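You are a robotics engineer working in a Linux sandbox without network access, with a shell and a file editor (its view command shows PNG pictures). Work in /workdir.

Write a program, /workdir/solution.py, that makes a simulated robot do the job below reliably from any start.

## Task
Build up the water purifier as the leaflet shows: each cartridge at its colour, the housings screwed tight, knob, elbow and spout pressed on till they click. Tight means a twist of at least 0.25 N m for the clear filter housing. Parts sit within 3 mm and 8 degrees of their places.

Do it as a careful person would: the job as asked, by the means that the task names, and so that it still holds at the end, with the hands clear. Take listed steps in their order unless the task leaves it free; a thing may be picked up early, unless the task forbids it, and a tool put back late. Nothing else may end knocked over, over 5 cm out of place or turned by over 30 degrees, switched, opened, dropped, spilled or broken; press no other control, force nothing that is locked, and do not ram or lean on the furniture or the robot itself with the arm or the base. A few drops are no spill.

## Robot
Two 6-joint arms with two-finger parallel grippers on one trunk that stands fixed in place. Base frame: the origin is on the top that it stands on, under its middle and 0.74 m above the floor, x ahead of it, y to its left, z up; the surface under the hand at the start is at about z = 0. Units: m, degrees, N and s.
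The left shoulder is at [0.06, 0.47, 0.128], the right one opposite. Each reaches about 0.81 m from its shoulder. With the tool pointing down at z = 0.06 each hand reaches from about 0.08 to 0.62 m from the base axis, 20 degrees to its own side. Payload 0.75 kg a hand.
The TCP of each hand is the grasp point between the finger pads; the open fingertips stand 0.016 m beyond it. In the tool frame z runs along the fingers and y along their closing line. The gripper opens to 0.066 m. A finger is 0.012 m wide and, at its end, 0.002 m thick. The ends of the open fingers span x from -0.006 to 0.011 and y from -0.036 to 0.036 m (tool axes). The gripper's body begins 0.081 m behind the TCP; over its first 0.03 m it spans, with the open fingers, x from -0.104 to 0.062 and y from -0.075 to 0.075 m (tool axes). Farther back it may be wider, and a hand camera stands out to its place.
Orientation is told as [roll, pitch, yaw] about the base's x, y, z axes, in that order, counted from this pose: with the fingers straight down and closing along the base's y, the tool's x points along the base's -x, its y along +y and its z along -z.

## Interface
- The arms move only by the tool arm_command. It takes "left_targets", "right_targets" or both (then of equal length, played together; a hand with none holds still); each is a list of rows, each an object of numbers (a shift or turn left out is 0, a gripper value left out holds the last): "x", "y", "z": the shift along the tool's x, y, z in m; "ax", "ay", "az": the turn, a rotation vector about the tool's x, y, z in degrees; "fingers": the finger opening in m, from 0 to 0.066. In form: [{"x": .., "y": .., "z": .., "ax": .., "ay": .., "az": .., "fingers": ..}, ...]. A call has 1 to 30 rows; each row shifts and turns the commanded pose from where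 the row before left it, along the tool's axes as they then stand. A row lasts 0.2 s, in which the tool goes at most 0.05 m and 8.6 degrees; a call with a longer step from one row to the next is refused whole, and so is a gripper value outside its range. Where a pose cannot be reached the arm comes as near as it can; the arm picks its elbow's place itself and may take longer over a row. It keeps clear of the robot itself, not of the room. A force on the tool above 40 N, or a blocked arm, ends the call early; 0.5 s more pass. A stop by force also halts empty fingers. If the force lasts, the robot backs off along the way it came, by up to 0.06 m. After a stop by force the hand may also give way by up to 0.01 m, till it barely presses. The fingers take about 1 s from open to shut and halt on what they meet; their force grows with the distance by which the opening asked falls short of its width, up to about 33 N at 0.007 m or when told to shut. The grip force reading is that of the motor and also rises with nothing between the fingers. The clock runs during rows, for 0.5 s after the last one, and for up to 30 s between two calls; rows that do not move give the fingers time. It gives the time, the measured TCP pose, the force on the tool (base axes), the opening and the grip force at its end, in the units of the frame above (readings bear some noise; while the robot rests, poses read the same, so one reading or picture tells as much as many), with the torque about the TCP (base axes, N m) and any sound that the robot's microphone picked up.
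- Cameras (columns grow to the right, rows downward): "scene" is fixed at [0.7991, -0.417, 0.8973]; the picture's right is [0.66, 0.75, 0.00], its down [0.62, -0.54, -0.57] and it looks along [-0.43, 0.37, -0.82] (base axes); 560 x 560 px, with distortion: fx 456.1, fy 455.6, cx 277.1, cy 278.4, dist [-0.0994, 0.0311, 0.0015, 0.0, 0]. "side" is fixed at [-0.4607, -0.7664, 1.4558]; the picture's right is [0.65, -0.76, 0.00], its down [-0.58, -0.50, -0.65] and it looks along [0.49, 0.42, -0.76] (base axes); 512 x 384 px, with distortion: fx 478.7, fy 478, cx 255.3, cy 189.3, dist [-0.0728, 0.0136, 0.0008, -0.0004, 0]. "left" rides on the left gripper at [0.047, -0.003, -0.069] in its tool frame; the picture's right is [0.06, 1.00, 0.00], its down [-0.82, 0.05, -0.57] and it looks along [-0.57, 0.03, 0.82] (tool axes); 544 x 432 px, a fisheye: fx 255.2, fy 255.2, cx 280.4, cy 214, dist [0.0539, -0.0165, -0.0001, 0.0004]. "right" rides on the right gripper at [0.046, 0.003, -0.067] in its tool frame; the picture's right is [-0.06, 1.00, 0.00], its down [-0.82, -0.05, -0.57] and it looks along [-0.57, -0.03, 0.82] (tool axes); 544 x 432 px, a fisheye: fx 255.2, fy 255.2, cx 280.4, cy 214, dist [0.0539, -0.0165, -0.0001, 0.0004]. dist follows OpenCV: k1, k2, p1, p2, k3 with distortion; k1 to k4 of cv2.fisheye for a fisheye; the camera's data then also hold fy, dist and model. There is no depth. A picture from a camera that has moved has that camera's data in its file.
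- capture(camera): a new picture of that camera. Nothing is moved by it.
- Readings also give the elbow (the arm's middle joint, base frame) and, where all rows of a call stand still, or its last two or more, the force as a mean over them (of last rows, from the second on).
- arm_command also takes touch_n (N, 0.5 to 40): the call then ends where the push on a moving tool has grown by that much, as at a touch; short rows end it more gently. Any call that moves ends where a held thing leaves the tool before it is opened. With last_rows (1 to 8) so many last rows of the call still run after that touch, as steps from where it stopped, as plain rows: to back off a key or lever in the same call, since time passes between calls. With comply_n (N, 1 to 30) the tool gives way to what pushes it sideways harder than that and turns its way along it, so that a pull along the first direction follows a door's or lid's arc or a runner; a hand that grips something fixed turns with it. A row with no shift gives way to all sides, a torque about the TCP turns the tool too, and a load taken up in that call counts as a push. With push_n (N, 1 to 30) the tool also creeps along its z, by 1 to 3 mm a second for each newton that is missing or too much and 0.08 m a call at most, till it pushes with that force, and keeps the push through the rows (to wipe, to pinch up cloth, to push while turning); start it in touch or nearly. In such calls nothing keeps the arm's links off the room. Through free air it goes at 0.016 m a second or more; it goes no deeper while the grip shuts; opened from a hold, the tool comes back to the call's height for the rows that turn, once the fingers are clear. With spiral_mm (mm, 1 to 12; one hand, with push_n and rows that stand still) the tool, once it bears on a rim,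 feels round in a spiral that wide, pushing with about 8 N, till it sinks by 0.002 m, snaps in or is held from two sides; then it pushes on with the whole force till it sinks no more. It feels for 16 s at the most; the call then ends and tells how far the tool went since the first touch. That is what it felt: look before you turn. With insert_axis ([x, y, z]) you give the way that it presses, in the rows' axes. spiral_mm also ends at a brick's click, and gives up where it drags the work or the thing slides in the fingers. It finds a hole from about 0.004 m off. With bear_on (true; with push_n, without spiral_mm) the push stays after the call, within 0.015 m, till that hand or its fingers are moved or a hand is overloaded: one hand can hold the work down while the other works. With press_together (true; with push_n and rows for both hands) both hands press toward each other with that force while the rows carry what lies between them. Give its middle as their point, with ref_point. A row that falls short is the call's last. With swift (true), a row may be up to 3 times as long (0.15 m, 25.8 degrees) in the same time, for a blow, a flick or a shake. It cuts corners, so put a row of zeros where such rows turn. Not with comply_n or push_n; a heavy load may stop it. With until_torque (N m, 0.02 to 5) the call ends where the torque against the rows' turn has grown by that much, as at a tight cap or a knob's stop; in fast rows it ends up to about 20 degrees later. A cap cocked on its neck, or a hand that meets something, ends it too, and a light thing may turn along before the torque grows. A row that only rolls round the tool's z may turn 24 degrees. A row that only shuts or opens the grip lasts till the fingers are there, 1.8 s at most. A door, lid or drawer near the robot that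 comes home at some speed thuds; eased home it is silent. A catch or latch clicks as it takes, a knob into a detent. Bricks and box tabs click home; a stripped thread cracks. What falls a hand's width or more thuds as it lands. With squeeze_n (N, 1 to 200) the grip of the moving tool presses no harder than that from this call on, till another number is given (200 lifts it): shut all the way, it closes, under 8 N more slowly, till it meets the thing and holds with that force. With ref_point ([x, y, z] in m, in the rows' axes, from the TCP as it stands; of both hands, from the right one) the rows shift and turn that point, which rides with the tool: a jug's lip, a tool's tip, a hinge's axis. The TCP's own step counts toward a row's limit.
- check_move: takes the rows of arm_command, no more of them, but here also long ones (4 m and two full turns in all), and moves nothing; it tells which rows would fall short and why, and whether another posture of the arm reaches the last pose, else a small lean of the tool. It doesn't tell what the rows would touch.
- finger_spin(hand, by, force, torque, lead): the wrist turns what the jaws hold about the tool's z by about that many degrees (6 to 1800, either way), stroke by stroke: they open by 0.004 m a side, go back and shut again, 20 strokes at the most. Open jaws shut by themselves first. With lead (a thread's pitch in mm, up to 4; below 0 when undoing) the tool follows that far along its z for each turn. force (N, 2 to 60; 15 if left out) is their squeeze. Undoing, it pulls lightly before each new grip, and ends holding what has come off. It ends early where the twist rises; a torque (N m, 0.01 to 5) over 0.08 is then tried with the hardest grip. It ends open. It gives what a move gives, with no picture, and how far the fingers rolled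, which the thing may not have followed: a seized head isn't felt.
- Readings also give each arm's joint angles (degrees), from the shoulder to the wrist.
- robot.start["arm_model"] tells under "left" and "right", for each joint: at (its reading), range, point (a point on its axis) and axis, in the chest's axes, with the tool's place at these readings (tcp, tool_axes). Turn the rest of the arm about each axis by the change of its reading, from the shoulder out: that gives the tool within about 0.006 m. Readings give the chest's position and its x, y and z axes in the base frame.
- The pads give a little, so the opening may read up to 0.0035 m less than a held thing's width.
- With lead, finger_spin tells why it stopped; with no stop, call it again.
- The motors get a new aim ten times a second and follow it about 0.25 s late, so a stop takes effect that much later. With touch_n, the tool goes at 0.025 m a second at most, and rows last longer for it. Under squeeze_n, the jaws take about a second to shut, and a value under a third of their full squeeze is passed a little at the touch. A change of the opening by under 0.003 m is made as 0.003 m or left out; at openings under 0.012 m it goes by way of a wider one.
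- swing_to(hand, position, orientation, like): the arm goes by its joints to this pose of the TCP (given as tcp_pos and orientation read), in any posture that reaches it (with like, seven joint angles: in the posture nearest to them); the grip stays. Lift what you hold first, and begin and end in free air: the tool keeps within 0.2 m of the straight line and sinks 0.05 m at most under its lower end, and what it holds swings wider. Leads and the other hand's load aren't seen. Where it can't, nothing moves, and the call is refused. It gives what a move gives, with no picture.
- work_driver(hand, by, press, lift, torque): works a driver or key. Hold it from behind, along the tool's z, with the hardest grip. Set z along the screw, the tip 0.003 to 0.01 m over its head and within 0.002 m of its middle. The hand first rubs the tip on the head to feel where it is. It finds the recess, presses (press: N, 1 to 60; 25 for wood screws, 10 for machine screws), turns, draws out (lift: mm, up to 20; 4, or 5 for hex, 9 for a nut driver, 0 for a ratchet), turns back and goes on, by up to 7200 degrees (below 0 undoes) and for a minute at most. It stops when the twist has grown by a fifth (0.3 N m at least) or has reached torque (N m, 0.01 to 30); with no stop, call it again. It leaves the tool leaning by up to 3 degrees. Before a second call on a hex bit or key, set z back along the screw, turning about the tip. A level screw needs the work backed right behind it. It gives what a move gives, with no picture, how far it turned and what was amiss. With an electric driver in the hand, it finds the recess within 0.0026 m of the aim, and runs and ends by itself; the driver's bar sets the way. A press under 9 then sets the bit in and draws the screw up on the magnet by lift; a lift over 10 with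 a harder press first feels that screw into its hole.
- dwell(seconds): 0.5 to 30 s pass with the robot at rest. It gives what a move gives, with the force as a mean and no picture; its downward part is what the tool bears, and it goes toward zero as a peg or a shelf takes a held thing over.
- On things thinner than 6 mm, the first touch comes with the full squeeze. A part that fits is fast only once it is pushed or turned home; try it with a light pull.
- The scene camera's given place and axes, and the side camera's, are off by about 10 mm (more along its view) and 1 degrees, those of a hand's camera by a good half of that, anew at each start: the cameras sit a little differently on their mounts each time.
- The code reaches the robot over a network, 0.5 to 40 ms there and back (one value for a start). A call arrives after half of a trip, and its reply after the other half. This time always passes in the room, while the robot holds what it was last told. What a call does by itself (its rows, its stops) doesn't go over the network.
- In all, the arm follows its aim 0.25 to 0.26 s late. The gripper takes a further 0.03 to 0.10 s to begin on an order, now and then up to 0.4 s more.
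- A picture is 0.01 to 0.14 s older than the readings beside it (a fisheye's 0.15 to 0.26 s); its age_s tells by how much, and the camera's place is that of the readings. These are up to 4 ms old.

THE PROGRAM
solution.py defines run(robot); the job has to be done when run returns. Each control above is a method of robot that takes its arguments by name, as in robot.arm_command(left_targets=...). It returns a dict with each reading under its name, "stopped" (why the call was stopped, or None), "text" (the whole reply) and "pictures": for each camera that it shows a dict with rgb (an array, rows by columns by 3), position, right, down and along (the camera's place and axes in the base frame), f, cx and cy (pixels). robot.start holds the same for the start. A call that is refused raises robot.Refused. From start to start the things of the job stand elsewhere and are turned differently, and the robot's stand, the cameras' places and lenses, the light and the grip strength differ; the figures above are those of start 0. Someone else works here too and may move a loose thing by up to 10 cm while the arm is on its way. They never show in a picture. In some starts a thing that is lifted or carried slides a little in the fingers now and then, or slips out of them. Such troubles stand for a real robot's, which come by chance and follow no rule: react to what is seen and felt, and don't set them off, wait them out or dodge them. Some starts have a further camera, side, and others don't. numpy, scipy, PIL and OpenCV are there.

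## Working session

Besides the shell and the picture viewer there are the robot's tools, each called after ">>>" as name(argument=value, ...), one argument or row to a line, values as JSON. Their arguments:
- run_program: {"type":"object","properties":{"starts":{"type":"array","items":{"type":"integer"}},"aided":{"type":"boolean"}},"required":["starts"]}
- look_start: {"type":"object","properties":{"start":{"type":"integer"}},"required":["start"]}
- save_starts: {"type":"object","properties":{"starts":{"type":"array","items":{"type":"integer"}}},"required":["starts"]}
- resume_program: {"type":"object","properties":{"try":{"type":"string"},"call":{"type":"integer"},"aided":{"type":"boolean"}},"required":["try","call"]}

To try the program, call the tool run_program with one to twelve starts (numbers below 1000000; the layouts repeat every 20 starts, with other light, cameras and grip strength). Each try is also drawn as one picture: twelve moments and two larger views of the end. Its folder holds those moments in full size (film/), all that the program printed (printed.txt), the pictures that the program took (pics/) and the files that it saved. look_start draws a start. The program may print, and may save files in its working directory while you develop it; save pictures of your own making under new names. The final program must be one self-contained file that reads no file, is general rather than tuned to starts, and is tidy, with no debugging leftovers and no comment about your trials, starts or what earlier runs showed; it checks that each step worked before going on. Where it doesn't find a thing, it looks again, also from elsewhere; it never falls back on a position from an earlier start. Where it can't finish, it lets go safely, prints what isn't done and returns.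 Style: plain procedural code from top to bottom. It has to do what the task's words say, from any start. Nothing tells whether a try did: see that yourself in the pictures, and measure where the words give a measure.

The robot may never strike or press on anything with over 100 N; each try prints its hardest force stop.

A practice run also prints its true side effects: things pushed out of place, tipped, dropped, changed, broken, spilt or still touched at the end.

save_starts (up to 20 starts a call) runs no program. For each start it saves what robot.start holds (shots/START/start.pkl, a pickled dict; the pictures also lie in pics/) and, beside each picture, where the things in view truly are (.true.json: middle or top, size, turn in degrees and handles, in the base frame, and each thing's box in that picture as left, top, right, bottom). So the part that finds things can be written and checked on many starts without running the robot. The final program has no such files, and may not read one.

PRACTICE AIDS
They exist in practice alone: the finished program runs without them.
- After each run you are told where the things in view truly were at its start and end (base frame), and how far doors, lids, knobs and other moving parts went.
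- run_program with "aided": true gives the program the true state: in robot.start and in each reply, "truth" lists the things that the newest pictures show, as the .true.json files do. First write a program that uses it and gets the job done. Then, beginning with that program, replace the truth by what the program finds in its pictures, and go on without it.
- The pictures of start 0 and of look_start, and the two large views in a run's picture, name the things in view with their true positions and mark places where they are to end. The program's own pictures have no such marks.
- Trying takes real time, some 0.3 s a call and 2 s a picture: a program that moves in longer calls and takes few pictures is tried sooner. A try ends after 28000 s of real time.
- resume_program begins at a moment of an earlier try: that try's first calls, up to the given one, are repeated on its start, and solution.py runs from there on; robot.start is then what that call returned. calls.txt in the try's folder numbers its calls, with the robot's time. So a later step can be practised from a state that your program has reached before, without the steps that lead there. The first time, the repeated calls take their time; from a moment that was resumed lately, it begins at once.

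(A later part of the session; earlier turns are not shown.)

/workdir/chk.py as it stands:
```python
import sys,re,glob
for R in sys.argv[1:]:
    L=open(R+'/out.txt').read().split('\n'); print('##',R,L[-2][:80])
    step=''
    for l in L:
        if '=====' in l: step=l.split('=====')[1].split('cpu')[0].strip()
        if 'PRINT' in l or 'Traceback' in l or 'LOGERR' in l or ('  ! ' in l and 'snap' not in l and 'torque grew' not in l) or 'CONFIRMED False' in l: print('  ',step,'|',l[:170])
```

>>> run_program(
  starts=[105,106,108,110,112],
  aided=true,
)

```text
start 105: the program ran to its end; ended at 1299 s after 1099 calls; force stops 0; side effects: none; picture: runs/052_start105/film.png
truly, at the start (base frame, m): purifier base middle [0.381, -0.048, 0.029], turned 2.0 degrees; red sealing ring middle [0.31, 0.323, 0.013], turned -90.0 degrees; white filter cartridge middle [0.51, 0.21, 0.047], turned 162.0 degrees; blue cartridge stopper middle [0.559, 0.298, 0.01], turned -157.0 degrees; red sealing ring middle [0.31, 0.235, 0.013], turned -90.0 degrees; black filter cartridge middle [0.48, 0.147, 0.047], turned -90.0 degrees; blue cartridge stopper middle [0.418, 0.22, 0.013], turned 102.0 degrees; red sealing ring middle [0.31, 0.147, 0.013], turned -90.0 degrees; orange filter cartridge middle [0.48, 0.323, 0.047], turned -90.0 degrees; blue cartridge stopper middle [0.473, 0.088, 0.009], turned 159.0 degrees; clear filter housing middle [0.448, -0.286, 0.032], turned -44.0 degrees; clear filter housing middle [0.51, -0.448, 0.032], turned 78.0 degrees; clear filter housing middle [0.521, -0.583, 0.028], turned 143.0 degrees; blue inlet elbow middle [0.377, -0.371, 0.012], turned 1.0 degrees; black flow knob middle [0.303, -0.546, 0.01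], turned 126.0 degrees; swan neck spout middle [0.359, -0.305, 0.076], turned -90.0 degrees
truly, at the end (base frame, m): purifier base middle [0.249, 0.0, 0.029], turned -6.0 degrees; red sealing ring middle [0.251, 0.027, 0.032], turned -64.0 degrees; white filter cartridge middle [0.164, 0.038, 0.087], turned 171.0 degrees; blue cartridge stopper middle [0.339, 0.019, 0.13], turned 127.0 degrees; red sealing ring middle [0.164, 0.037, 0.032], turned -63.0 degrees; black filter cartridge middle [0.251, 0.029, 0.087], turned -81.0 degrees; blue cartridge stopper middle [0.164, 0.039, 0.13], turned -9.0 degrees; red sealing ring middle [0.339, 0.018, 0.032], turned -51.0 degrees; orange filter cartridge middle [0.339, 0.019, 0.087], turned -125.0 degrees; blue cartridge stopper middle [0.251, 0.029, 0.13], turned 3.0 degrees; clear filter housing middle [0.339, 0.018, 0.091], turned -71.0 degrees; clear filter housing middle [0.252, 0.028, 0.091], turned -90.0 degrees; clear filter housing middle [0.164, 0.038, 0.091], turned -101.0 degrees; blue inlet elbow middle [0.131, -0.043, 0.048], turned -6.0 degrees; black flow knob middle [0.244, -0.043, 0.044], turned 73.0 degrees; swan neck spout middle [0.351, -0.078, 0.095], turned -10.0 degrees
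The purifier is built up.

start 106: the program ran to its end; ended at 1841 s after 1560 calls; force stops 0; side effects: none; picture: runs/052_start106/film.png
truly, at the start (base frame, m): purifier base middle [0.339, 0.031, 0.029], turned -95.0 degrees; red sealing ring middle [0.26, 0.423, 0.013], turned -90.0 degrees; white filter cartridge middle [0.409, 0.321, 0.047], turned -92.0 degrees; blue cartridge stopper middle [0.358, 0.435, 0.013], turned -2.0 degrees; red sealing ring middle [0.26, 0.335, 0.013], turned -90.0 degrees; black filter cartridge middle [0.453, 0.241, 0.047], turned -173.0 degrees; blue cartridge stopper middle [0.34, 0.356, 0.013], turned 11.0 degrees; red sealing ring middle [0.26, 0.247, 0.013], turned -90.0 degrees; orange filter cartridge middle [0.427, 0.399, 0.047], turned -48.0 degrees; blue cartridge stopper middle [0.462, 0.089, 0.009], turned 4.0 degrees; clear filter housing middle [0.43, -0.187, 0.061], turned -90.0 degrees; clear filter housing middle [0.444, -0.313, 0.032], turned -119.0 degrees; clear filter housing middle [0.334, -0.482, 0.028], turned -8.0 degrees; blue inlet elbow middle [0.368, -0.315, 0.012], turned -35.0 degrees; black flow knob middle [0.298, -0.365, 0.014], turned 134.0 degrees; swan neck spout middle [0.309, -0.205, 0.076], turned -90.0 degrees
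truly, at the end (base frame, m): purifier base middle [0.246, 0.002, 0.029], turned -6.0 degrees; red sealing ring middle [0.336, 0.021, 0.032], turned -51.0 degrees; white filter cartridge middle [0.161, 0.039, 0.087], turned -97.0 degrees; blue cartridge stopper middle [0.336, 0.022, 0.13], turned -96.0 degrees; red sealing ring middle [0.249, 0.03, 0.032], turned -65.0 degrees; black filter cartridge middle [0.249, 0.03, 0.087], turned 107.0 degrees; blue cartridge stopper middle [0.249, 0.03, 0.13], turned -70.0 degrees; red sealing ring middle [0.161, 0.039, 0.032], turned -66.0 degrees; orange filter cartridge middle [0.337, 0.022, 0.087], turned -84.0 degrees; blue cartridge stopper middle [0.161, 0.039, 0.13], turned 74.0 degrees; clear filter housing middle [0.161, 0.039, 0.091], turned -40.0 degrees; clear filter housing middle [0.249, 0.03, 0.091], turned -70.0 degrees; clear filter housing middle [0.337, 0.022, 0.091], turned -127.0 degrees; blue inlet elbow middle [0.13, -0.042, 0.048], turned -4.0 degrees; black flow knob middle [0.242, -0.042, 0.044], turned 159.0 degrees; swan neck spout middle [0.35, -0.075, 0.095], turned -8.0 degrees
housing 3: something is in the fingers' way
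The purifier is built up.

start 108: the program ran to its end; ended at 1326 s after 1116 calls; force stops 0; side effects: none; picture: runs/052_start108/film.png
truly, at the start (base frame, m): purifier base middle [0.362, 0.081, 0.029], turned 23.0 degrees; red sealing ring middle [0.31, 0.473, 0.013], turned -90.0 degrees; white filter cartridge middle [0.517, 0.368, 0.047], turned 11.0 degrees; blue cartridge stopper middle [0.531, 0.46, 0.013], turned -4.0 degrees; red sealing ring middle [0.31, 0.385, 0.013], turned -90.0 degrees; black filter cartridge middle [0.501, 0.297, 0.047], turned -29.0 degrees; blue cartridge stopper middle [0.388, 0.401, 0.013], turned -146.0 degrees; red sealing ring middle [0.31, 0.297, 0.013], turned -90.0 degrees; orange filter cartridge middle [0.48, 0.473, 0.047], turned -90.0 degrees; blue cartridge stopper middle [0.395, 0.297, 0.013], turned -90.0 degrees; clear filter housing middle [0.46, -0.121, 0.061], turned -78.0 degrees; clear filter housing middle [0.491, -0.251, 0.032], turned 117.0 degrees; clear filter housing middle [0.428, -0.432, 0.028], turned 161.0 degrees; blue inlet elbow middle [0.374, -0.212, 0.012], turned 169.0 degrees; black flow knob middle [0.335, -0.398, 0.01], turned 89.0 degrees; swan neck spout middle [0.346, -0.164, 0.076], turned -78.0 degrees
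truly, at the end (base frame, m): purifier base middle [0.254, 0.006, 0.029], turned -5.0 degrees; red sealing ring middle [0.344, 0.027, 0.032], turned 114.0 degrees; white filter cartridge middle [0.169, 0.042, 0.087], turned -115.0 degrees; blue cartridge stopper middle [0.344, 0.027, 0.13], turned 6.0 degrees; red sealing ring middle [0.256, 0.033, 0.032], turned -64.0 degrees; black filter cartridge middle [0.256, 0.034, 0.087], turned -108.0 degrees; blue cartridge stopper middle [0.257, 0.033, 0.13], turned 132.0 degrees; red sealing ring middle [0.168, 0.041, 0.032], turned -62.0 degrees; orange filter cartridge middle [0.344, 0.027, 0.087], turned -139.0 degrees; blue cartridge stopper middle [0.168, 0.042, 0.13], turned -79.0 degrees; clear filter housing middle [0.169, 0.042, 0.091], turned -42.0 degrees; clear filter housing middle [0.344, 0.026, 0.091], turned -100.0 degrees; clear filter housing middle [0.257, 0.034, 0.091], turned -85.0 degrees; blue inlet elbow middle [0.137, -0.04, 0.048], turned -8.0 degrees; black flow knob middle [0.25, -0.038, 0.044], turned 175.0 degrees; swan neck spout middle [0.36, -0.07, 0.095], turned -5.0 degrees
The purifier is built up.

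start 110: the program ran to its end; ended at 1350 s after 1135 calls; force stops 0; side effects: none; picture: runs/052_start110/film.png
truly, at the start (base frame, m): purifier base middle [0.353, 0.085, 0.029], turned -86.0 degrees; red sealing ring middle [0.26, 0.473, 0.013], turned -90.0 degrees; white filter cartridge middle [0.463, 0.402, 0.047], turned -89.0 degrees; blue cartridge stopper middle [0.344, 0.459, 0.013], turned -130.0 degrees; red sealing ring middle [0.26, 0.385, 0.013], turned -90.0 degrees; black filter cartridge middle [0.426, 0.271, 0.047], turned -139.0 degrees; blue cartridge stopper middle [0.411, 0.347, 0.013], turned 10.0 degrees; red sealing ring middle [0.26, 0.297, 0.013], turned -90.0 degrees; orange filter cartridge middle [0.471, 0.473, 0.047], turned 117.0 degrees; blue cartridge stopper middle [0.47, 0.046, 0.009], turned -23.0 degrees; clear filter housing middle [0.43, -0.137, 0.061], turned -90.0 degrees; clear filter housing middle [0.43, -0.225, 0.061], turned -90.0 degrees; clear filter housing middle [0.43, -0.313, 0.061], turned -90.0 degrees; blue inlet elbow middle [0.354, -0.222, 0.012], turned 49.0 degrees; black flow knob middle [0.278, -0.26, 0.014], turned 39.0 degrees; swan neck spout middle [0.309, -0.155, 0.076], turned -90.0 degrees
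truly, at the end (base frame, m): purifier base middle [0.249, 0.006, 0.029], turned -5.0 degrees; red sealing ring middle [0.34, 0.026, 0.032], turned 114.0 degrees; white filter cartridge middle [0.164, 0.041, 0.087], turned -96.0 degrees; blue cartridge stopper middle [0.34, 0.027, 0.13], turned 152.0 degrees; red sealing ring middle [0.251, 0.033, 0.032], turned -66.0 degrees; black filter cartridge middle [0.251, 0.034, 0.087], turned -143.0 degrees; blue cartridge stopper middle [0.164, 0.041, 0.13], turned -85.0 degrees; red sealing ring middle [0.164, 0.041, 0.032], turned -53.0 degrees; orange filter cartridge middle [0.34, 0.026, 0.087], turned 67.0 degrees; blue cartridge stopper middle [0.251, 0.034, 0.13], turned 123.0 degrees; clear filter housing middle [0.252, 0.034, 0.091], turned -86.0 degrees; clear filter housing middle [0.339, 0.026, 0.091], turned -55.0 degrees; clear filter housing middle [0.164, 0.041, 0.091], turned -69.0 degrees; blue inlet elbow middle [0.133, -0.04, 0.048], turned -6.0 degrees; black flow knob middle [0.245, -0.038, 0.044], turned -13.0 degrees; swan neck spout middle [0.355, -0.07, 0.095], turned -5.0 degrees
The purifier is built up.

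start 112: the program ran to its end; ended at 1490 s after 1242 calls; force stops 0; side effects: none; picture: runs/052_start112/film.png
truly, at the start (base frame, m): purifier base middle [0.327, 0.057, 0.029], turned 160.0 degrees; red sealing ring middle [0.26, 0.423, 0.013], turned -90.0 degrees; white filter cartridge middle [0.472, 0.342, 0.047], turned -15.0 degrees; blue cartridge stopper middle [0.345, 0.423, 0.013], turned -90.0 degrees; red sealing ring middle [0.26, 0.335, 0.013], turned -90.0 degrees; black filter cartridge middle [0.466, 0.234, 0.047], turned 172.0 degrees; blue cartridge stopper middle [0.335, 0.376, 0.013], turned 12.0 degrees; red sealing ring middle [0.26, 0.247, 0.013], turned -90.0 degrees; orange filter cartridge middle [0.47, 0.412, 0.047], turned 24.0 degrees; blue cartridge stopper middle [0.341, 0.234, 0.013], turned 13.0 degrees; clear filter housing middle [0.43, -0.187, 0.061], turned -90.0 degrees; clear filter housing middle [0.435, -0.263, 0.032], turned -160.0 degrees; clear filter housing middle [0.416, -0.377, 0.032], turned 163.0 degrees; blue inlet elbow middle [0.351, -0.288, 0.012], turned 172.0 degrees; black flow knob middle [0.247, -0.315, 0.014], turned -2.0 degrees; swan neck spout middle [0.309, -0.205, 0.076], turned -90.0 degrees
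truly, at the end (base frame, m): purifier base middle [0.249, 0.003, 0.029], turned -5.0 degrees; red sealing ring middle [0.338, 0.022, 0.032], turned -49.0 degrees; white filter cartridge middle [0.163, 0.039, 0.087], turned -5.0 degrees; blue cartridge stopper middle [0.339, 0.022, 0.13], turned 172.0 degrees; red sealing ring middle [0.25, 0.031, 0.032], turned -64.0 degrees; black filter cartridge middle [0.251, 0.031, 0.087], turned 147.0 degrees; blue cartridge stopper middle [0.163, 0.04, 0.13], turned -113.0 degrees; red sealing ring middle [0.163, 0.039, 0.032], turned -67.0 degrees; orange filter cartridge middle [0.339, 0.023, 0.087], turned -11.0 degrees; blue cartridge stopper middle [0.251, 0.031, 0.13], turned 36.0 degrees; clear filter housing middle [0.164, 0.039, 0.091], turned -40.0 degrees; clear filter housing middle [0.339, 0.023, 0.091], turned -111.0 degrees; clear filter housing middle [0.251, 0.031, 0.091], turned -85.0 degrees; blue inlet elbow middle [0.132, -0.042, 0.048], turned -6.0 degrees; black flow knob middle [0.244, -0.041, 0.044], turned -53.0 degrees; swan neck spout middle [0.353, -0.074, 0.095], turned -7.0 degrees
moving the base: stopped in row 3 (left hand): the held thing left the tool; the commanded pose is now the measured one
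The purifier is built up.
```

```bash
cd /workdir && cp -r src src_bak_052 && python3 chk.py runs/052_* && ls runs/052_start105 | head -40 && grep -n "housing 3" -A70 runs/052_start106/out.txt | cut -c1-210 | head -120
```

```text
## runs/052_start105 1298.8 END cpu 85 calls 931 pics 168
   spout | 1298.8 PRINT The purifier is built up.
## runs/052_start106 1841.0 END cpu 186 calls 1255 pics 305
   housing 3 | 1439.2 PRINT housing 3: something is in the fingers' way
   spout | 1841.0 PRINT The purifier is built up.
## runs/052_start108 1326.3 END cpu 91 calls 948 pics 168
   spout | 1326.3 PRINT The purifier is built up.
## runs/052_start110 1349.5 END cpu 92 calls 964 pics 171
   spout | 1349.5 PRINT The purifier is built up.
## runs/052_start112 1489.6 END cpu 106 calls 1049 pics 193
    |  170.8   ! arm_command stopped in row 3 (left hand): the held thing left the tool; the commanded pose is now the measured one 
    |  175.8 PRINT moving the base: stopped in row 3 (left hand): the held thing left the tool; the commanded pose is now the measured one
   spout | 1489.6 PRINT The purifier is built up.
calls.txt
film
film.png
out.txt
pics
printed.txt
shots.pkl
solution.py
w_1099.9.pkz
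w_1151.4.pkz
w_1229.0.pkz
w_272.7.pkz
w_308.1.pkz
w_340.2.pkz
w_374.1.pkz
w_415.1.pkz
w_457.6.pkz
w_492.0.pkz
w_537.9.pkz
w_591.6.pkz
w_640.3.pkz
w_790.4.pkz
w_938.0.pkz
225:1420.5 ===== housing 3 cpu 161 calls 957 pics 265
226-1429.8  examine #265 True housing [ 336.5 -481.7   26.1] y173 t90 | err [ 0.4  0.7 -1.9] y-8.0 t90 share 0.87  
227-1429.8  plan right cost 2.9 final True tilts 33 60 point [ 0.  0. 82.]
228-1439.2   text right hand out of reach, approached as far as the arm can: row 3 (row 3: the arm would meet the robot's body; short by 0.004 m and 0.0 degrees)
229:1439.2 PRINT housing 3: something is in the fingers' way
230-1447.9   base #268 (0.82, 83) 101 d [-0.1  0.7 -0.3] -0.1
231-1447.9 seek base [248.    2.3] -5.8 | true [246.   2.] -6
232-1456.2  examine #269 True housing [ 336.6 -481.8   26.2] y172 t90 | err [ 0.6 -0.1 -1.8] y-8.0 t90 share 0.92  
233-1456.2  plan right cost 3.2 final True tilts 33 60 point [ 0.  0. 60.]
234-1467.3  picked #271 ('housing', 0.87, 91) housing [ 337.1 -482.6   58. ] y-99 t90 | err [ 1.1  0.  -1. ] y56.0 t90 g 0.0538
235-1473.4   load #272 [(0.88, 38), (0.69, 27), (0.64, 25)] d [-1.   0.  -0.9] [-0.2 -1.   0.3]
236-1473.4   base #272 (1.0, 3) 3 d [ 1.2 -0.1 -0.4] 0.0
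237-1479.0   load #273 [(0.74, 32), (0.62, 25), (0.68, 26)] d [-0.1  0.1  0.1] [ 0.   0.4 -0.1]
238-1479.0   base #273 (1.0, 11) 11 d [ 1.  -0.4 -0.4] 0.2
239-1481.9  lined up onbase [ 88.6  27.3 201.3] t0.3 | true [ 87.3  30.3 199. ] y-59 t1 z[0.142, 0.257]
240-1491.2  lowered onbase [ 89.4  27.1 102.9] t0.4 | true [ 88.5  28.4 101. ] y-58 t0 z[0.044, 0.158] F[3.1, -0.8, 5.9] T[-0.31, -0.07, 0.31] g0.0536
241-1493.3   bear 7 [ 3.1 -3.   1.8] F[-3.0, 2.5, 16.7] T[0.24, 0.37, -0.35] g0.0536 [0.043, 0.158]
242-1497.3  released onbase [ 89.4  27.  102.5] t3.3 | true [ 88.5  28.4 101. ] y-58 t0 z[0.044, 0.158]
243-1505.1   base #274 (0.95, 105) 111 d [ 0.3 -0.4 -0.2] 0.1
244-1520.1   stroke False 6 149.3 z137.5 F[0.1, -2.1, -0.6] T[0.09, 0.05, 0.11] g0.0546 [0.042, 0.156]
245-1522.6   bear -9 [-0.4 -0.   1. ] F[0.4, -3.0, -7.6] T[0.33, 0.09, -0.03] g0.0546 [0.042, 0.157]
246-1522.6   thread True z138.5 F[0.4, -3.0, -7.6] T[0.33, 0.09, -0.03] g0.0546 [0.042, 0.157]
247-1542.7   stroke False 6 149.0 z134.1 F[5.1, -5.3, 9.2] T[0.09, 0.17, 0.04] g0.0545 [0.039, 0.153]
248-1563.7   stroke False 6 149.8 z131.1 F[1.1, -0.2, 4.8] T[-0.14, -0.01, 0.08] g0.0547 [0.037, 0.151]
249-1600.8   ! arm_command stopped in row 25 (left hand): the torque grew by the amount asked; the commanded pose is now the measured one 
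250-1600.8   twist 94.8 z131.4 F[2.3, -2.8, 2.1] T[0.64, 0.38, -0.15] g0.0548 [0.034, 0.149]
251-1601.5   twist 94.8 z131.4 F[1.7, -2.5, 1.1] T[0.48, 0.29, -0.02] g0.0548 [0.034, 0.149]
252-1602.2   twist 94.8 z131.4 F[7.5, -12.3, 6.4] T[0.63, 0.32, 0.15] g0.0548 [0.034, 0.148]
253-1603.0   twist 94.8 z131.4 F[-0.9, 0.7, 0.0] T[0.29, 0.01, 0.33] g0.0548 [0.034, 0.149]
254-1603.7   twist 94.8 z131.4 F[-2.3, 2.9, -0.9] T[0.07, -0.12, 0.47] g0.0548 [0.034, 0.148]
255-1603.7   stroke True 2 94.8 z131.4 F[-2.3, 2.9, -0.9] T[0.07, -0.12, 0.47] g0.0548 [0.034, 0.148]
256-1607.6  screwed onbase [88. 28. 91.] t0.0 | true [88.4 29.4 91. ] y-121 t0 z[0.034, 0.148] base [248.3   2. ] -5.7 | true [246.   2.] -6
257-1608.6   base #275 (0.94, 67) 71 d [0.8 0.6 0. ] -0.0
258-1608.6   sits True [-0.8  1.3  2.5] 2
259-1608.6  CONFIRMED True ('housing', 0.61, 67) onbase [88. 28. 91.] t0.0 | true [88.4 29.4 91. ] y-121 t0 z[0.034, 0.148]
260-1608.6 ===== knob cpu 164 calls 1070 pics 276
261-1617.3   holders [[491.0, 175.0, 11.0], [337.0, -301.0, 9.0]]
262-1617.3  examine #276 True knob [ 300.7 -365.6   11.3] y0 t1 | err [ 0.4 -0.6 -2.7] y135.0 t0 share 1.00  
263-1617.3  plan right cost 1.3 final True tilts 15 15 point [ 0.  0. 15.]
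264-1627.5  picked #278 ('knob', 1.0, 32) knob [ 300.2 -366.    42.5] y105 t1 | err [-0.1  0.  -2.5] y134.0 t1 g 0.0274
265-1632.6   load #279 [(1.0, 19), (0.79, 15), (0.44, 11)] d [ 0.1 -0.  -0.1] [ 0.1 -0.   0. ]
266-1632.6   base #279 (0.59, 43) 73 d [ 0.1  0.5 -0.4] -0.0
267-1635.7   load #280 [(1.0, 19), (0.65, 13), (0.48, 12)] d [ 0.1  0.1 -0.1] [ 0.1 -0.6  0. ]
268-1635.7   base #280 (0.69, 35) 51 d [ 0.1  0.5 -1.8] -0.1
269-1635.7  lined up onbase [  0.2 -43.1  61.9] t0.4 | true [  0.5 -43.2  62. ] y165 t1 z[0.052, 0.072]
270-1639.5  lowered onbase [  0.4 -44.   45.1] t0.4 | true [  0.6 -44.2  45. ] y165 t1 z[0.035, 0.055] F[0.5, 1.2, 4.6] T[-0.26, 0.06, 0.14] g0.0274
271-1640.7   bear 7 [ 0.4 -0.8  0.4] F[-3.6, 1.0, 6.9] T[0.31, -0.11, -0.15] g0.0274 [0.035, 0.054]
272-1643.4  released onbase [  0.4 -44.3  44.4] t1.1 | true [  0.6 -44.2  45. ] y165 t0 z[0.035, 0.054]
273-1644.4   base #281 (0.59, 39) 66 d [ 0.1  0.8 -1.1] 0.0
274-1644.4   sits True [ 0.5 -0.8  2.4] 1
275-1644.4  placed True ('knob', 0.97, 31) onbase [  0.  -44.   44.5] t0.0 | true [  0.6 -44.2  45. ] y165 t0 z[0.035, 0.054]
276-1650.9   bear 7 [0.6 0.2 1.9] F[2.8, 5.1, 11.9] T[0.03, 0.05, 0.0] g0.007 [0.035, 0.054]
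277-1651.8   bear 13 [1.  0.2 1.8] F[4.6, 9.4, 19.0] T[-0.21, -0.05, 0.12] g0.007 [0.035, 0.054]
278-1652.7   ! arm_command  snap
279-1652.7   bear 18 [1.8 0.3 0.9] F[3.3, 10.0, 21.5] T[-0.07, 0.06, 0.04] g0.0067 [0.034, 0.053]
280-1655.0  pushed onbase [  0.  -44.   43.5] t0.0 | true [  0.6 -44.2  44. ] y165 t0 z[0.034, 0.053]
281-1656.0   base #282 (0.67, 29) 43 d [-0.8  1.  -1. ] -0.3
282-1656.0   sits True [ 1.5 -0.5  0.8] 1
283-1656.0  CONFIRMED True ('knob', 1.0, 29) onbase [  0.  -44.   43.5] t0.0 | true [  0.6 -44.2  44. ] y165 t0 z[0.034, 0.053]
284-1656.0 ===== elbow cpu 166 calls 1115 pics 283
285-1664.4   holders [[491.0, 175.0, 11.0], [337.0, -301.0, 9.0]]
286-1664.4  examine #283 True elbow [ 371.6 -315.7   10.3] y-19 t88 | err [ 1.3 -0.7 -1.7] y-35.0 t90 share 0.92  
287-1664.4  plan right cost 10.1 final False tilts 6 6 point [ 0.  0. 18.]
288-1679.5  picked #285 ('elbow', 0.8, 41) elbow [ 372.1 -316.8   45.3] y-19 t88 | err [ 1.8 -0.8 -1.7] y-34.0 t90 g 0.0348
289-1681.9   load #286 [(0.79, 22), (0.75, 21), (0.06, 2)] d [-0.2  0.2 -0.8] [-0.3 -0.5  0.4]
290-1683.0  lined up onbase [  36.2 -350.2   26.2] t89.9 | true [  36.9 -351.1   28. ] y24 t91 z[0.016, 0.04]
291-1684.4  lowered onbase [  36.  -351.4   10.6] t89.9 | true [  36.  -352.2   12. ] y24 t91 z[0.0, 0.024] F[0.1, 0.9, 10.4] T[-0.21, 0.04, 0.1] g0.0348
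292-1687.2  released onbase [  36.  -351.4   10.6] t89.9 | true [  36.  -352.2   12. ] y36 t90 z[0.001, 0.023]
293-1692.8   holders [[491.0, 175.0, 11.0], [337.0, -301.0, 9.0]]
294-1692.8  examine #287 True elbow [ 248.8 -351.3   10.6] y29 t90 | err [ 1.5  0.7 -1.4] y30.0 t90 share 0.87  
295-1692.8  plan right cost 4.6 final True tilts 30 60 point [  0. -12.  27.]
296-1708.5  picked #289 ('elbow', 0.73, 37) elbow [ 249.2 -350.1   45.2] y25 t90 | err [ 1.9  0.9 -1.8] y35.0 t90 g 0.0398
297-1715.3   load #290 [(0.79, 33), (0.51, 21), (0.09, 4)] d [ 0.2 -0.1 -0.1] [ 0.6 -0.4 -0.8]
298-1715.3   base #290 (0.0, 0) 0.0 d [0. 0. 0.] 0.0
299-1720.3   load #291 [(0.88, 37), (0.37, 16), (0.15, 5)] d [ 0.1  0.1 -0.2] [ 0.4 -0.3 -0.2]
```

```bash
cd /workdir && grep -n "=====\|search\|examine.*False\|plan " runs/052_start106/out.txt | cut -c1-250 | head -70; sed -n 1,16p runs/052_start112/out.txt | cut -c1-250
```

```text
2: 117.1 search #0 hous1:0.52@[ 432. -188.] hous0.7:0.41@[ 446. -313.] hous0.7:0.36@[ 336. -482.] oran1:0.63@[427. 399.] whit1:0.52@[409. 321.] blac1:0.44@[453. 241.] ring1:0.90@[260. 246.] ring1:0.89@[260. 334.] ring1:0.87@[260. 423.] stop1:0.84@[46
4: 117.1 drag plan 14 14
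10: 249.1 search #48 hous1:0.52@[ 431. -188.] hous0.7:0.40@[ 446. -313.] hous0.7:0.34@[ 336. -482.] oran1:0.63@[428. 398.] whit1:0.51@[410. 320.] blac1:0.45@[453. 240.] ring1:0.91@[261. 246.] ring1:0.89@[260. 334.] ring1:0.86@[260. 422.] stop1:0.89@[
13: 387.6 search #67 hous1:0.52@[ 432. -188.] hous0.7:0.38@[ 447. -314.] hous0.7:0.32@[ 336. -482.] oran1:0.65@[428. 399.] whit1:0.52@[410. 321.] blac1:0.46@[454. 241.] ring1:0.91@[262. 246.] ring1:0.90@[261. 335.] ring1:0.82@[261. 423.] stop1:0.88@[
16: 489.3 search #113 hous1:0.53@[ 432. -188.] hous0.7:0.39@[ 447. -314.] hous0.7:0.32@[ 337. -482.] oran1:0.65@[428. 399.] whit1:0.51@[410. 321.] blac1:0.45@[454. 241.] ring1:0.92@[261. 246.] ring1:0.87@[261. 334.] ring1:0.79@[261. 423.] stop1:0.90@
19: 627.0 search #132 hous1:0.51@[ 431. -188.] hous0.7:0.41@[ 446. -313.] hous0.7:0.33@[ 336. -482.] oran1:0.65@[427. 399.] whit1:0.53@[409. 321.] blac1:0.45@[454. 241.] ring1:0.92@[261. 247.] ring1:0.85@[260. 335.] ring1:0.77@[260. 423.] stop1:0.90@
22: 727.2 search #178 hous1:0.52@[ 431. -188.] hous0.7:0.38@[ 446. -313.] hous0.7:0.31@[ 336. -482.] oran1:0.65@[427. 399.] whit1:0.54@[409. 321.] blac1:0.45@[454. 241.] ring1:0.92@[261. 247.] ring1:0.89@[261. 335.] ring1:0.82@[260. 423.] stop1:0.90@
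24: 747.2 ===== sealing ring 1 cpu 142 calls 458 pics 197
26: 757.5  plan left cost 3.6 final True tilts 1 10 point [  0. -26.   0.]
37: 786.2 ===== sealing ring 2 cpu 144 calls 490 pics 203
39: 793.7  plan left cost 3.6 final True tilts 0 10 point [  0. -26.   0.]
50: 820.6 ===== sealing ring 3 cpu 146 calls 520 pics 209
52: 828.6  plan left cost 3.6 final True tilts 0 10 point [  0. -26.   0.]
63: 856.7 ===== cartridge 1 cpu 148 calls 551 pics 215
65: 866.7  plan left cost 0.3 final True tilts 1 0 point [ 0.  0. 62.]
77: 897.8 ===== cartridge 2 cpu 149 calls 588 pics 221
79: 904.8  plan left cost 0.5 final True tilts 0 0 point [ 0.  0. 62.]
91: 941.4 ===== cartridge 3 cpu 150 calls 633 pics 227
93: 950.9  plan left cost 0.3 final True tilts 1 0 point [ 0.  0. 62.]
105: 977.2 ===== stopper 1 cpu 152 calls 666 pics 233
107: 987.7  plan left cost 1.7 final True tilts 5 0 point [ 0.   0.  13.5]
126:1028.1 ===== stopper 2 cpu 153 calls 709 pics 239
128:1035.5  plan left cost 1.4 final True tilts 2 0 point [ 0.   0.  13.5]
147:1072.7 ===== stopper 3 cpu 155 calls 749 pics 245
149:1079.5  plan left cost 1.3 final True tilts 2 0 point [ 0.   0.  13.5]
168:1117.5 ===== housing 1 cpu 157 calls 788 pics 251
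170:1128.0  plan right cost 0.6 final True tilts 15 15 point [ 0.  0. 82.]
196:1265.7 ===== housing 2 cpu 159 calls 869 pics 258
198:1275.6  plan right cost 3.0 final True tilts 46 45 point [ 0.  0. 82.]
225:1420.5 ===== housing 3 cpu 161 calls 957 pics 265
227:1429.8  plan right cost 2.9 final True tilts 33 60 point [ 0.  0. 82.]
233:1456.2  plan right cost 3.2 final True tilts 33 60 point [ 0.  0. 60.]
260:1608.6 ===== knob cpu 164 calls 1070 pics 276
263:1617.3  plan right cost 1.3 final True tilts 15 15 point [ 0.  0. 15.]
284:1656.0 ===== elbow cpu 166 calls 1115 pics 283
287:1664.4  plan right cost 10.1 final False tilts 6 6 point [ 0.  0. 18.]
295:1692.8  plan right cost 4.6 final True tilts 30 60 point [  0. -12.  27.]
322:1766.8 ===== spout cpu 181 calls 1197 pics 297
325:1774.9  plan right cost 1.0 final True tilts 4 0 point [ 0.  0. 60.]
 125.4 calibrated 20 norm 4.7 base [328.7  57.1] 159.6 | true [327.  57.] 160
 125.4 search #0 hous1:0.48@[ 429. -188.] hous0.7:0.46@[ 414. -378.] hous0.7:0.43@[ 434. -264.] oran1:0.59@[473. 411.] whit1:0.46@[474. 341.] blac1:0.44@[468. 233.] ring1:0.93@[262. 247.] ring1:0.93@[262. 335.] ring1:0.92@[263. 423.] stop1:0.87@[343.
 125.4 places [250.  15.   0.] [250.  -0.] -5
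 125.4 drag plan 17 19
 156.1   base #38 (0.86, 83) 97 d [-0.  -0.  -0.5] 0.0
 170.8   ! arm_command stopped in row 3 (left hand): the held thing left the tool; the commanded pose is now the measured one 
 175.8 PRINT moving the base: stopped in row 3 (left hand): the held thing left the tool; the commanded pose is now the measured one
 226.9 seek base [243.9  16. ] 100.3 | true [243.  15.] 101
 226.9 drag plan 11 11
 243.9   base #58 (0.96, 111) 116 d [ 0.8 -0.2  0.3] 0.1
 263.2 dragged base [248.3  -0.1] -5.9 | true [248.   3.] -5
 267.9   base #59 (0.99, 162) 164 d [1.7 3.  0. ] 0.1
 267.9 seek base [249.9   3. ] -5.9 | true [248.   3.] -5
 301.0 calibrated 28 norm 4.7 base [249.7   3.1] -5.8 | true [248.   3.] -5
 350.2 search #68 hous1:0.48@[ 428. -189.] hous0.7:0.47@[ 414. -378.] hous0.7:0.44@[ 433. -265.] oran1:0.57@[473. 411.] whit1:0.49@[474. 341.] blac1:0.45@[467. 233.] ring1:0.94@[262. 247.] ring1:0.91@[262. 335.] ring1:0.89@[263. 423.] stop1:0.87@[338
 370.2 labels ['white', 'black', 'orange']
```

```bash
cd /workdir && cat src/g_base.py src/d_find.py
```

```text
# ---------------------------------------------------------------- bringing the base within reach

def refit_base(view, others=None):
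    """Fits the base anew to this view. Where little of it shows, it is taken to stand where it stood."""
    found = fit("base", world["base"], [view], [0.002, 0.002, 0.001, 0.3, 0.3, 1], (8, 5, 3, 2, 2), others)
    if found["share"] < 0.55 and found["shown"] < 70:
        return {"pose": world["base"], "support": 0}
    if found["share"] < 0.55:
        guess = slid_into_place(view, "base", world["base"], 40)
        found = fit("base", guess, [view], [0.005, 0.005, 0.001, 0.3, 0.3, 3], (10, 8, 5, 3, 2, 2), others)
    if found["share"] < 0.55:
        raise Trouble("the base is not where it was")
    moved = base_apart(world["base"], found["pose"]) > 0.0025
    if moved:
        found = fit("base", levelled(found["pose"]), [view], [0.003, 0.003, 0.001, 0.3, 0.3, 1.5], (4, 3, 2, 2), others)
    if moved or found["support"] > 80:
        world["base"] = levelled(found["pose"])
    return found


def seek_base():
    """Looks where the base should be, and over the whole table if it is not there."""
    hand, middle = nearest_hand(world["base"][:3, 3]), carry(world["base"], [0, 0, 0.04])
    give_way_to(hand)
    postures = viewpoints(hand, middle, 0.25, 0.35, CRUISE + 0.01)
    costs = [length(q - joints(hand)) / 100 - 3 * unit(pose_at(hand, q)[:3, 3] - middle)[2] for q in postures]
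    travel(hand, pose_at(hand, postures[np.argmin(costs)]))
    try:
        refit_base(look(hand))
    except Trouble:
        world["base"] = find_base_anywhere()[0]


def find_base_anywhere():
    views = []
    for number in range(len(ROUNDS)):
        views += survey(number)
        world.setdefault("white", {hand: colour_cast([view for view in views if view["hand"] == hand]) for hand in HANDS})
        found = find_base(views)
        if found is not None:
            return found, views
    raise Trouble("the base is not to be found")


def choose_places():
    """Where the base has room to turn, and where both hands can work on it, its front toward the parts that go there."""
    sheet = world["sheet"]
    cells = np.dstack([sheet["cells"], np.zeros(sheet["cells"].shape[:2])])[::2, ::2].reshape(-1, 3)
    own = np.all(np.abs(carry(invert(world["base"]), cells)) < SLAB + 0.012, 1)
    taken = cells[(layer(sheet, "wood", 0)[1][::2, ::2].ravel() < 0.5) & ~own & (np.abs(cells[:, 1]) < 0.28)]
    fronts = [centre_of(thing)[1] for thing in world["things"] if thing["kind"] in ("housing", "knob", "elbow", "spout")]
    front, back, facing = ("left", "right", 180) if sum(fronts) > 0 else ("right", "left", 0)

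    def awkwardness(pose):
        bosses, ports = carry(pose, [(*at, 0) for at in BOSSES])[:, :2], carry(pose, [(*at, 0) for at in (INLET, OUTLET)])[:, :2]
        from_front, from_back = (length(bosses - SHOULDER[hand][:2]) for hand in (front, back))
        beyond = [np.minimum(from_front, from_back).max() - 0.53, 2 * (0.165 - length(bosses).min()), (from_front.max() - 0.57) / 2,
                  (from_back.max() - 0.56) / 2, (length(ports - SHOULDER[front][:2]).max() - 0.53) / 2]
        covered = np.sum(np.all(np.abs(carry(invert(pose), taken)) < SLAB + 0.008, 1))
        return 100 * np.maximum(beyond, 0).sum() + covered / 80 + abs(pose[1, 0]) + abs(pose[1, 3])

    work = min((flat_pose(x, y, facing + yaw) for x in np.arange(0.23, 0.305, 0.01) for y in np.arange(-0.1, 0.105, 0.01)
                for yaw in range(-15, 16, 5)), key=awkwardness)
    turning = min((np.array([x, y, 0]) for x in np.arange(0.22, 0.345, 0.01) for y in np.arange(-0.1, 0.105, 0.005)),
                  key=lambda spot: np.sum(length(taken - spot) < length(SLAB[:2]) + 0.004) / 500 + length(spot - work[:3, 3]))
    return turning, work


def base_apart(pose, other):
    """About how far the end bosses are from one pose of the base to another."""
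    return length(pose[:2, 3] - other[:2, 3]) + 0.09 * np.radians(abs(wrap(bearing(pose[:, 0]) - bearing(other[:, 0]))))


def base_path(turning, work):
    corners = [world["base"], work]
    if angle_between(world["base"][:3, 0], work[:3, 0]) > 25:
        corners[1:1] = frame(turning, world["base"][:3, :3]), frame(turning, work[:3, :3])
    return [corners[0]] + [blend(a, b, share) for a, b in zip(corners, corners[1:])
                           for share in np.linspace(0, 1, int(base_apart(a, b) / 0.02) + 2)[1:]]


def boss_holds(hand, path):
    """Ways to hold a boss, each with how many poses of the path the arm can follow and what that costs."""
    group, found = obstacles(), []
    for boss, closing, grasp in itertools.product(BOSSES, range(0, 360, 15), fan((0, 0, 0.0385), 0.0466, (15, 30, 45), depth=0.012)):
        hold, costs, roll = flat_pose(*boss, closing) @ grasp["pose"], [], None
        for pose in path:
            cost = posture_cost(hand, pose @ hold, 0.025 if costs else 0.07)
            q = joints_for(hand, pose @ hold)
            if cost > 2.2 or (costs and abs(q[5] - roll) > 90) or clearance(carry(pose @ hold, HAND_BODY), group) < 0.015:
                break
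            costs, roll = costs + [cost], q[5]
        if len(costs) > 1:
            found.append({"hold": hold, "boss": boss, "count": len(costs), "cost": np.mean(costs) + grasp["cost"] + 2 * (boss[0] == 0)})
    return found


def plan_drag(path):
    """A hold for each hand, and the part of the path along which they can take the base."""
    pairs = [pair for pair in itertools.product(*(boss_holds(hand, path) for hand in HANDS)) if pair[0]["boss"] != pair[1]["boss"]]
    for pair in sorted(pairs, key=lambda pair: sum(way["cost"] for way in pair) - 0.5 * min(way["count"] for way in pair)):
        left, right = (carry(way["hold"], HAND_BODY[::3]) for way in pair)
        count = min(way["count"] for way in pair)
        uncrossed = all(carry(pose, left.mean(0))[1] > carry(pose, right.mean(0))[1] for pose in path[:count])
        if uncrossed and length(left[:, None] - right).min() > 0.035:
            return {hand: way["hold"] for hand, way in zip(HANDS, pair)}, path[1:count]
    raise Trouble("the hands cannot take hold of the base")


def homeward(hand, pose, distance, height):
    """The pose, raised and shifted toward where the hand parks."""
    way = (pose_at(hand, parking(hand)) - pose)[:3, 3] * [1, 1, 0]
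    return shifted(pose, distance * unit(way) + height * UP)


def drag(holding, path):
    """Both hands take a boss, bear part of the base's weight and slide it along the path."""
    grip(WIDE_OPEN, *HANDS)
    for hand in HANDS:
        above = shifted(world["base"] @ holding[hand], 0.07 * UP)
        aside = homeward(hand, above, 0.08, 0.06)
        travel(hand, aside if easy_joints(hand, aside) is not None else above)
    glide({hand: shifted(world["base"] @ holding[hand], 0.06 * UP) for hand in HANDS})
    refit_base(look(HANDS[0]))
    glide({hand: shifted(world["base"] @ holding[hand], 0.025 * UP) for hand in HANDS})
    glide({hand: world["base"] @ holding[hand] for hand in HANDS}, 0.01)
    for hand in HANDS:
        settle(hand, world["base"] @ holding[hand], tolerance=0.002, tries=2)
    grip(0, *HANDS)
    held = {hand: invert(world["base"]) @ tool(hand) for hand in HANDS}
    try:
        if any(abs(finger_gap(hand) - 0.0455) > 0.004 for hand in HANDS):
            raise Trouble("a hand has missed its boss")
        play({hand: [joints_for(hand, shifted(tool(hand), 0.02 * UP))] for hand in HANDS}, 0.005)
        for _ in range(2 * len(path) + 3):
            while len(path) > 1 and base_apart(world["base"], path[0]) < 0.028:
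                path = path[1:]
            missing = base_apart(world["base"], path[0])
            if missing < 0.006:
                break
            step = blend(world["base"], path[0], min(1, 0.04 / missing)) @ invert(world["base"])
            goals = {hand: step @ frame(tool(hand)[:3, 3], (world["base"] @ held[hand])[:3, :3]) for hand in HANDS}
            play({hand: [joints_near(hand, goals[hand], joints(hand)) + world["aim"][hand] - joints(hand)] for hand in HANDS}, 0.012)
            (left, right), (left_now, right_now) = (held[hand][:3, 3] for hand in HANDS), (tool(hand)[:3, 3] for hand in HANDS)
            axes = about_z(bearing(left_now - right_now) - bearing(left - right))
            world["base"] = levelled(frame((left_now + right_now - axes @ (left + right)) / 2, axes))
    finally:
        relax(*HANDS)
        grip(WIDE_OPEN, *HANDS)
        glide({hand: shifted(tool(hand), 0.05 * UP) for hand in HANDS})
        glide({hand: homeward(hand, tool(hand), 0.07, 0.04) for hand in HANDS})


def bring_base():
    turning, work = choose_places()
    for _ in range(7):
        if length(world["base"][:2, 3] - work[:2, 3]) < 0.011 and angle_between(world["base"][:3, 0], work[:3, 0]) < 5:
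            return
        try:
            drag(*plan_drag(base_path(turning, work)))
        except Trouble as trouble:
            print("moving the base:", trouble)
        seek_base()


# ---------------------------------------------------------------- finding things

CELL = 0.002
BENCH = (0.06, 0.64, -0.70, 0.70)     # x and y ranges in which things are looked for
TRAY_TOP, RIM_TOP, FOOT_RADIUS = 0.004, 0.008, 0.1
LEAFLET_HALF, LEAFLET_LEAN = 0.21, 0.27

# Rows of marks by which the base is found, and how far behind its middle they lie.
BASE_MARKS = [([upright(SLAB[2], BOSS_TOP, 0.0233, "blue", x) for x, _ in BOSSES], BOSSES[0][1]),
              ([upright(SLAB[2], PORT_TOP, 0.006, "hole", x) for x, _ in (INLET, OUTLET)], INLET[1])]


def chart(views, area=BENCH):
    """A top view of an area that is drawn from several pictures, at any height."""
    xs, ys = np.arange(area[0], area[1], CELL), np.arange(area[2], area[3], CELL)
    return {"views": views, "corner": np.array([xs[0], ys[0]]), "cells": np.stack(np.meshgrid(xs, ys, indexing="ij"), -1),
            "rays": {}, "layers": {}}


def layer(sheet, tint, height):
    """The mean and the greatest likeness of a tint over the views, in the plane at this height."""
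    level = round(height / CELL)
    if level not in sheet["rays"]:
        coarse = sheet["cells"][::5, ::5]
        points, sheet["rays"][level] = np.dstack([coarse, np.full(coarse.shape[:2], level * CELL)]), []
        for view in sheet["views"]:
            eye = eye_pose(view)
            nearness = ramp(length(points - eye[:3, 3]), 0.62, 0.3) ** 2
            sheet["rays"][level].append(np.dstack([project(view["lens"], eye, points), nearness]).astype(np.float32))
    if (tint, level) not in sheet["layers"]:
        size = sheet["cells"].shape[1::-1]
        total, weights, best = (np.zeros(size[::-1], np.float32) for _ in range(3))
        for view, coarse in zip(sheet["views"], sheet["rays"][level]):
            fine = cv2.warpAffine(coarse, np.diag([5.0, 5.0, 0])[:2], size, borderMode=cv2.BORDER_REPLICATE)
            weight, value = sample(view["field"], fine) * fine[..., 2], sample(likeness_map(view, tint), fine)
            total, weights, best = total + weight * value, weights + weight, np.maximum(best, value * (weight > 0.1))
        sheet["layers"][tint, level] = total / (weights + 0.1), best
    return sheet["layers"][tint, level]


def match_map(sheet, shape, pose):
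    """How well a thing, turned and raised as the pose says, matches at each cell."""
    group = solids(shape, pose)
    ends = np.concatenate([group["start"], group["start"] + group["axis"] * group["length"][:, None]])
    steps = np.arange(0, length(ends[:, :2]).max() + group["radius"].max() + 0.008, CELL)
    steps = np.concatenate([-steps[:0:-1], steps])
    cells = np.stack(np.meshgrid(steps, steps, indexing="ij"), -1).reshape(-1, 2)
    product, tints = 1, sorted(set(group["tint"]) - {"None"})
    for tint in tints:
        own, score = group["tint"] == tint, 0
        low, high = ends[np.tile(own, 2), 2].min(), ends[np.tile(own, 2), 2].max()
        shares = (0.97,) if tint == "hole" else (0.6,) if high - low < 0.025 else (0.35, 0.65, 0.95)
        for height in CELL * np.round((low + (high - low) * np.array(shares)) / CELL):
            apart = distances(np.column_stack([cells, np.full(len(cells), height)]), group)
            inside = (apart[:, own].min(1) < 0) & ((apart[:, group["tint"] == "hole"] > 0.002).all(1) | (tint == "hole"))
            around = (apart[:, own].min(1) > 0.002) & (apart[:, own].min(1) < 0.008)
            if tint == "clear":
                around &= apart.min(1) > 0.002
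            contrast = 1 if tint in ("steel", "collar", "dim", "black") else 0.6
            kernel = inside / max(inside.sum(), 1) - contrast * around / max(around.sum(), 1)
            score = score + cv2.filter2D(layer(sheet, tint, height)[0], -1, kernel.reshape(len(steps), -1).astype(np.float32),
                                         borderType=cv2.BORDER_CONSTANT) / len(shares)
        product = product * np.maximum(cv2.dilate(score, np.ones((5, 5))) if tint in ("steel", "dim") else score, 0.03)
    return product ** (1 / len(tints))


def peaks(sheet, scores):
    """The best cells of several score maps, as (score, x, y, number of the map)."""
    best = np.max(scores, 0)
    rows, columns = np.nonzero((best == cv2.dilate(best, np.ones((13, 13), np.uint8))) & (best > 0.12))
    found = [(best[r, c], *sheet["cells"][r, c], int(np.argmax([score[r, c] for score in scores]))) for r, c in zip(rows, columns)]
    return sorted(found, reverse=True)


def nearest_views(views, point, count=6):
    def shows(view):
        return in_sight(view, point) and sample(view["field"], project(view["lens"], eye_pose(view), point)[None, None])[0, 0] > 0

    return sorted(filter(shows, views), key=lambda view: length(eye_pose(view)[:3, 3] - point))[:count]


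def solids_of(things):
    return joined([solids(shape_of(thing["kind"]), thing["pose"]) for thing in things]) if things else None


def all_but(thing):
    """The solids of the base and of the other things that are known."""
    return solids_of([{"kind": "base", "pose": world["base"]}] + [other for other in world["things"] if other is not thing])


def centre_of(thing):
    return carry(thing["pose"], middle_of(thing["kind"]))


def overlaps(kind, pose, others):
    """Whether a thing would lie inside another. A plug's shank may be in a port."""
    own = solids(SHAPES[kind][kind in PORTS:], pose)
    cores = np.concatenate([own["start"] + own["axis"] * own["length"][:, None] * share for share in (0.1, 0.5, 0.9)])
    return others is not None and distances(cores, others).min() < 0


def floors_under(point):
    """The heights of what a loose thing could lie on here, from low to high. A stopper may rest on its cartridge."""
    local = carry(invert(world["base"]), point)[:2]
    if world["begun"] == "stopper" and length(local - BOSSES).min() < 0.019:
        return [SLAB[2], CARTRIDGE_TOP]
    return [SLAB[2] if np.all(np.abs(local) < SLAB[:2]) else TRAY_TOP]


def wobble(kind):
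    """By how many degrees a resting thing may lean from its posture."""
    return 2 if kind in ("elbow", "knob", "holder") else 8


def in_ports(views, kind, others):
    """The likeliest pose, if any, of a thing of this kind that stands in a port, however it is turned."""
    found = []
    for port, yaw in itertools.product(PORTS.get(kind, ()), range(0, 360, 12)):
        seed = world["base"] @ flat_pose(*port, yaw, PLUG_SEAT) @ tipped(LOOSE_LEAN - 1)
        result = fit(kind, seed, nearest_views(views, seed[:3, 3], 4), [0.002, 0.002, 0.001, 2, 2, 8], (6, 4, 2, 2), others)
        found.append({**result, "kind": kind, "odds": 1, "merit": 0.7 * result["share"] ** 2})
    return sorted((thing for thing in found if thing["share"] > 0.55 and thing["support"] > 25), key=lambda thing: -thing["merit"])[:1]


def candidates(sheet, kind, count, others, floor=TRAY_TOP):
    """Fitted poses of things of this kind that lie on this floor in the charted area, each with a merit."""
    def possible(seed):
        centre = carry(seed[1], middle_of(kind))
        free = leaflet_distance(centre[None])[0] > 0 and min(length(centre[:2] - at[:2]) for at in SHOULDER.values()) > FOOT_RADIUS
        return free and floor in floors_under(centre) and not overlaps(kind, seed[1], others)

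    found = []
    for rank, (axes, height, bearings, odds) in enumerate(POSTURES[kind]):
        poses = [frame([0, 0, height + floor], about_z(360 * k / bearings) @ axes) for k in range(bearings)]
        poses = [shifted(pose, -(pose[:3, :3] @ middle_of(kind)) * [1, 1, 0]) for pose in poses]
        shape = (LYING_TELLTALES if rank else TELLTALES).get(kind, SHAPES[kind])
        seeds = [(score, shifted(poses[number], [x, y, 0]))
                 for score, x, y, number in peaks(sheet, [match_map(sheet, shape, pose) for pose in poses])]
        for score, pose in itertools.islice(filter(possible, seeds), count + (6 if kind in ("knob", "spout") else 2)):
            views = nearest_views(sheet["views"], carry(pose, middle_of(kind)))
            result = fit(kind, pose, views, [0.01, 0.01, 0.002, wobble(kind) / 3, wobble(kind) / 3, 25], (6, 4, 3, 2), others)
            doubts = sum(length(result["pivot"] - place) < 0.025 for name, place in world["decoys"] if name == kind)
            merit = odds * score * result["share"] ** (2 if kind == "knob" else 1) * 0.6 ** (doubts * doubts)
            found.append({**result, "kind": kind, "odds": odds, "merit": merit})
    return found


def area_around(point, half):
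    return point[0] - half, point[0] + half, point[1] - half, point[1] + half


def search(views):
    """Lists the loose things that are still wanted, the most telling kinds first."""
    world["sheet"], world["things"] = chart(views), []
    on_base = chart(views, area_around(world["base"][:3, 3], 0.16))
    for kinds in (("housing",), CARTRIDGES, ("ring",), ("stopper", "elbow"), ("spout",), ("knob",)):
        wanted, others = {kind: world["wanted"][kind] for kind in kinds}, all_but(None)
        found = [thing for kind in kinds if wanted[kind] for thing in candidates(world["sheet"], kind, wanted[kind], others)]
        if wanted.get(world["begun"]):
            found += [{**thing, "merit": 0.7 * thing["merit"]} for floor in floors_under(carry(world["base"], [*BOSSES[0], 0]))
                      for thing in candidates(on_base, world["begun"], 0, others, floor)] + in_ports(views, world["begun"], others)
        for thing in sorted(found, key=lambda thing: -thing["merit"]):
            if wanted[thing["kind"]] and thing["merit"] > 0.05 and not overlaps(thing["kind"], thing["pose"], all_but(None)):
                wanted[thing["kind"]] -= 1
                world["things"].append(thing)
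        drop_maps(views)
        world["sheet"]["layers"].clear()


def find_base(views):
    """The base's pose from the picture that shows it best, or None."""
    found, turns = [], [flat_pose(0, 0, yaw) for yaw in range(0, 180, 6)]
    for view, (shape, row) in itertools.product(views, BASE_MARKS):
        sheet = chart([view], (0.08, 0.6, -0.3, 0.3))
        for _, x, y, number in peaks(sheet, [match_map(sheet, shape, turn) for turn in turns])[:1]:
            for flip in (0, 180):
                pose = shifted(turns[number], [x, y, 0]) @ flat_pose(0, 0, flip) @ frame([0, -row, 0])
                found.append(fit("base", pose, [view], [0.03, 0.03, 0.03, 10, 10, 10], (10, 8, 5, 3, 2)))
        drop_maps([view])
    found = [result for result in found if result["share"] > 0.7 and result["support"] > 60]
    return levelled(max(found, key=lambda result: result["support"] * result["share"] ** 4)["pose"]) if found else None


def levelled(pose):
    return flat_pose(pose[0, 3], pose[1, 3], bearing(pose[:, 0]))


def find_leaflet(views):
    """The middle of the leaflet's front foot: a wide patch beyond the work that has bare table before and beside it."""
    sheet = chart(views, (0.4, 0.72, -0.5, 0.5))
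    x, y = np.abs(np.mgrid[-40:41, -125:126] * CELL) * np.stack([np.sign(np.arange(-40, 41))[:, None], np.ones((81, 1))])
    parts = [(x > 0) & (y < LEAFLET_HALF), (x < 0) & (x > -0.011) & (y < 0.12), (x > 0.02) & (y > LEAFLET_HALF)]
    kernel = sum(weight * part / part.sum() for weight, part in zip((-2, 0.7, 1.3), parts))
    score = cv2.filter2D(layer(sheet, "wood", 0)[0], -1, kernel.astype(np.float32))[:-45]
    return sheet["cells"][np.unravel_index(np.argmax(score), score.shape)]


def leaflet_distance(points):
    foot, middle = world["leaflet"]
    before, beside = foot + LEAFLET_LEAN * points[:, 2] - points[:, 0], np.abs(points[:, 1] - middle) - LEAFLET_HALF
    return np.minimum(np.maximum(before, beside), 0) + np.hypot(np.maximum(before, 0), np.maximum(beside, 0))
```

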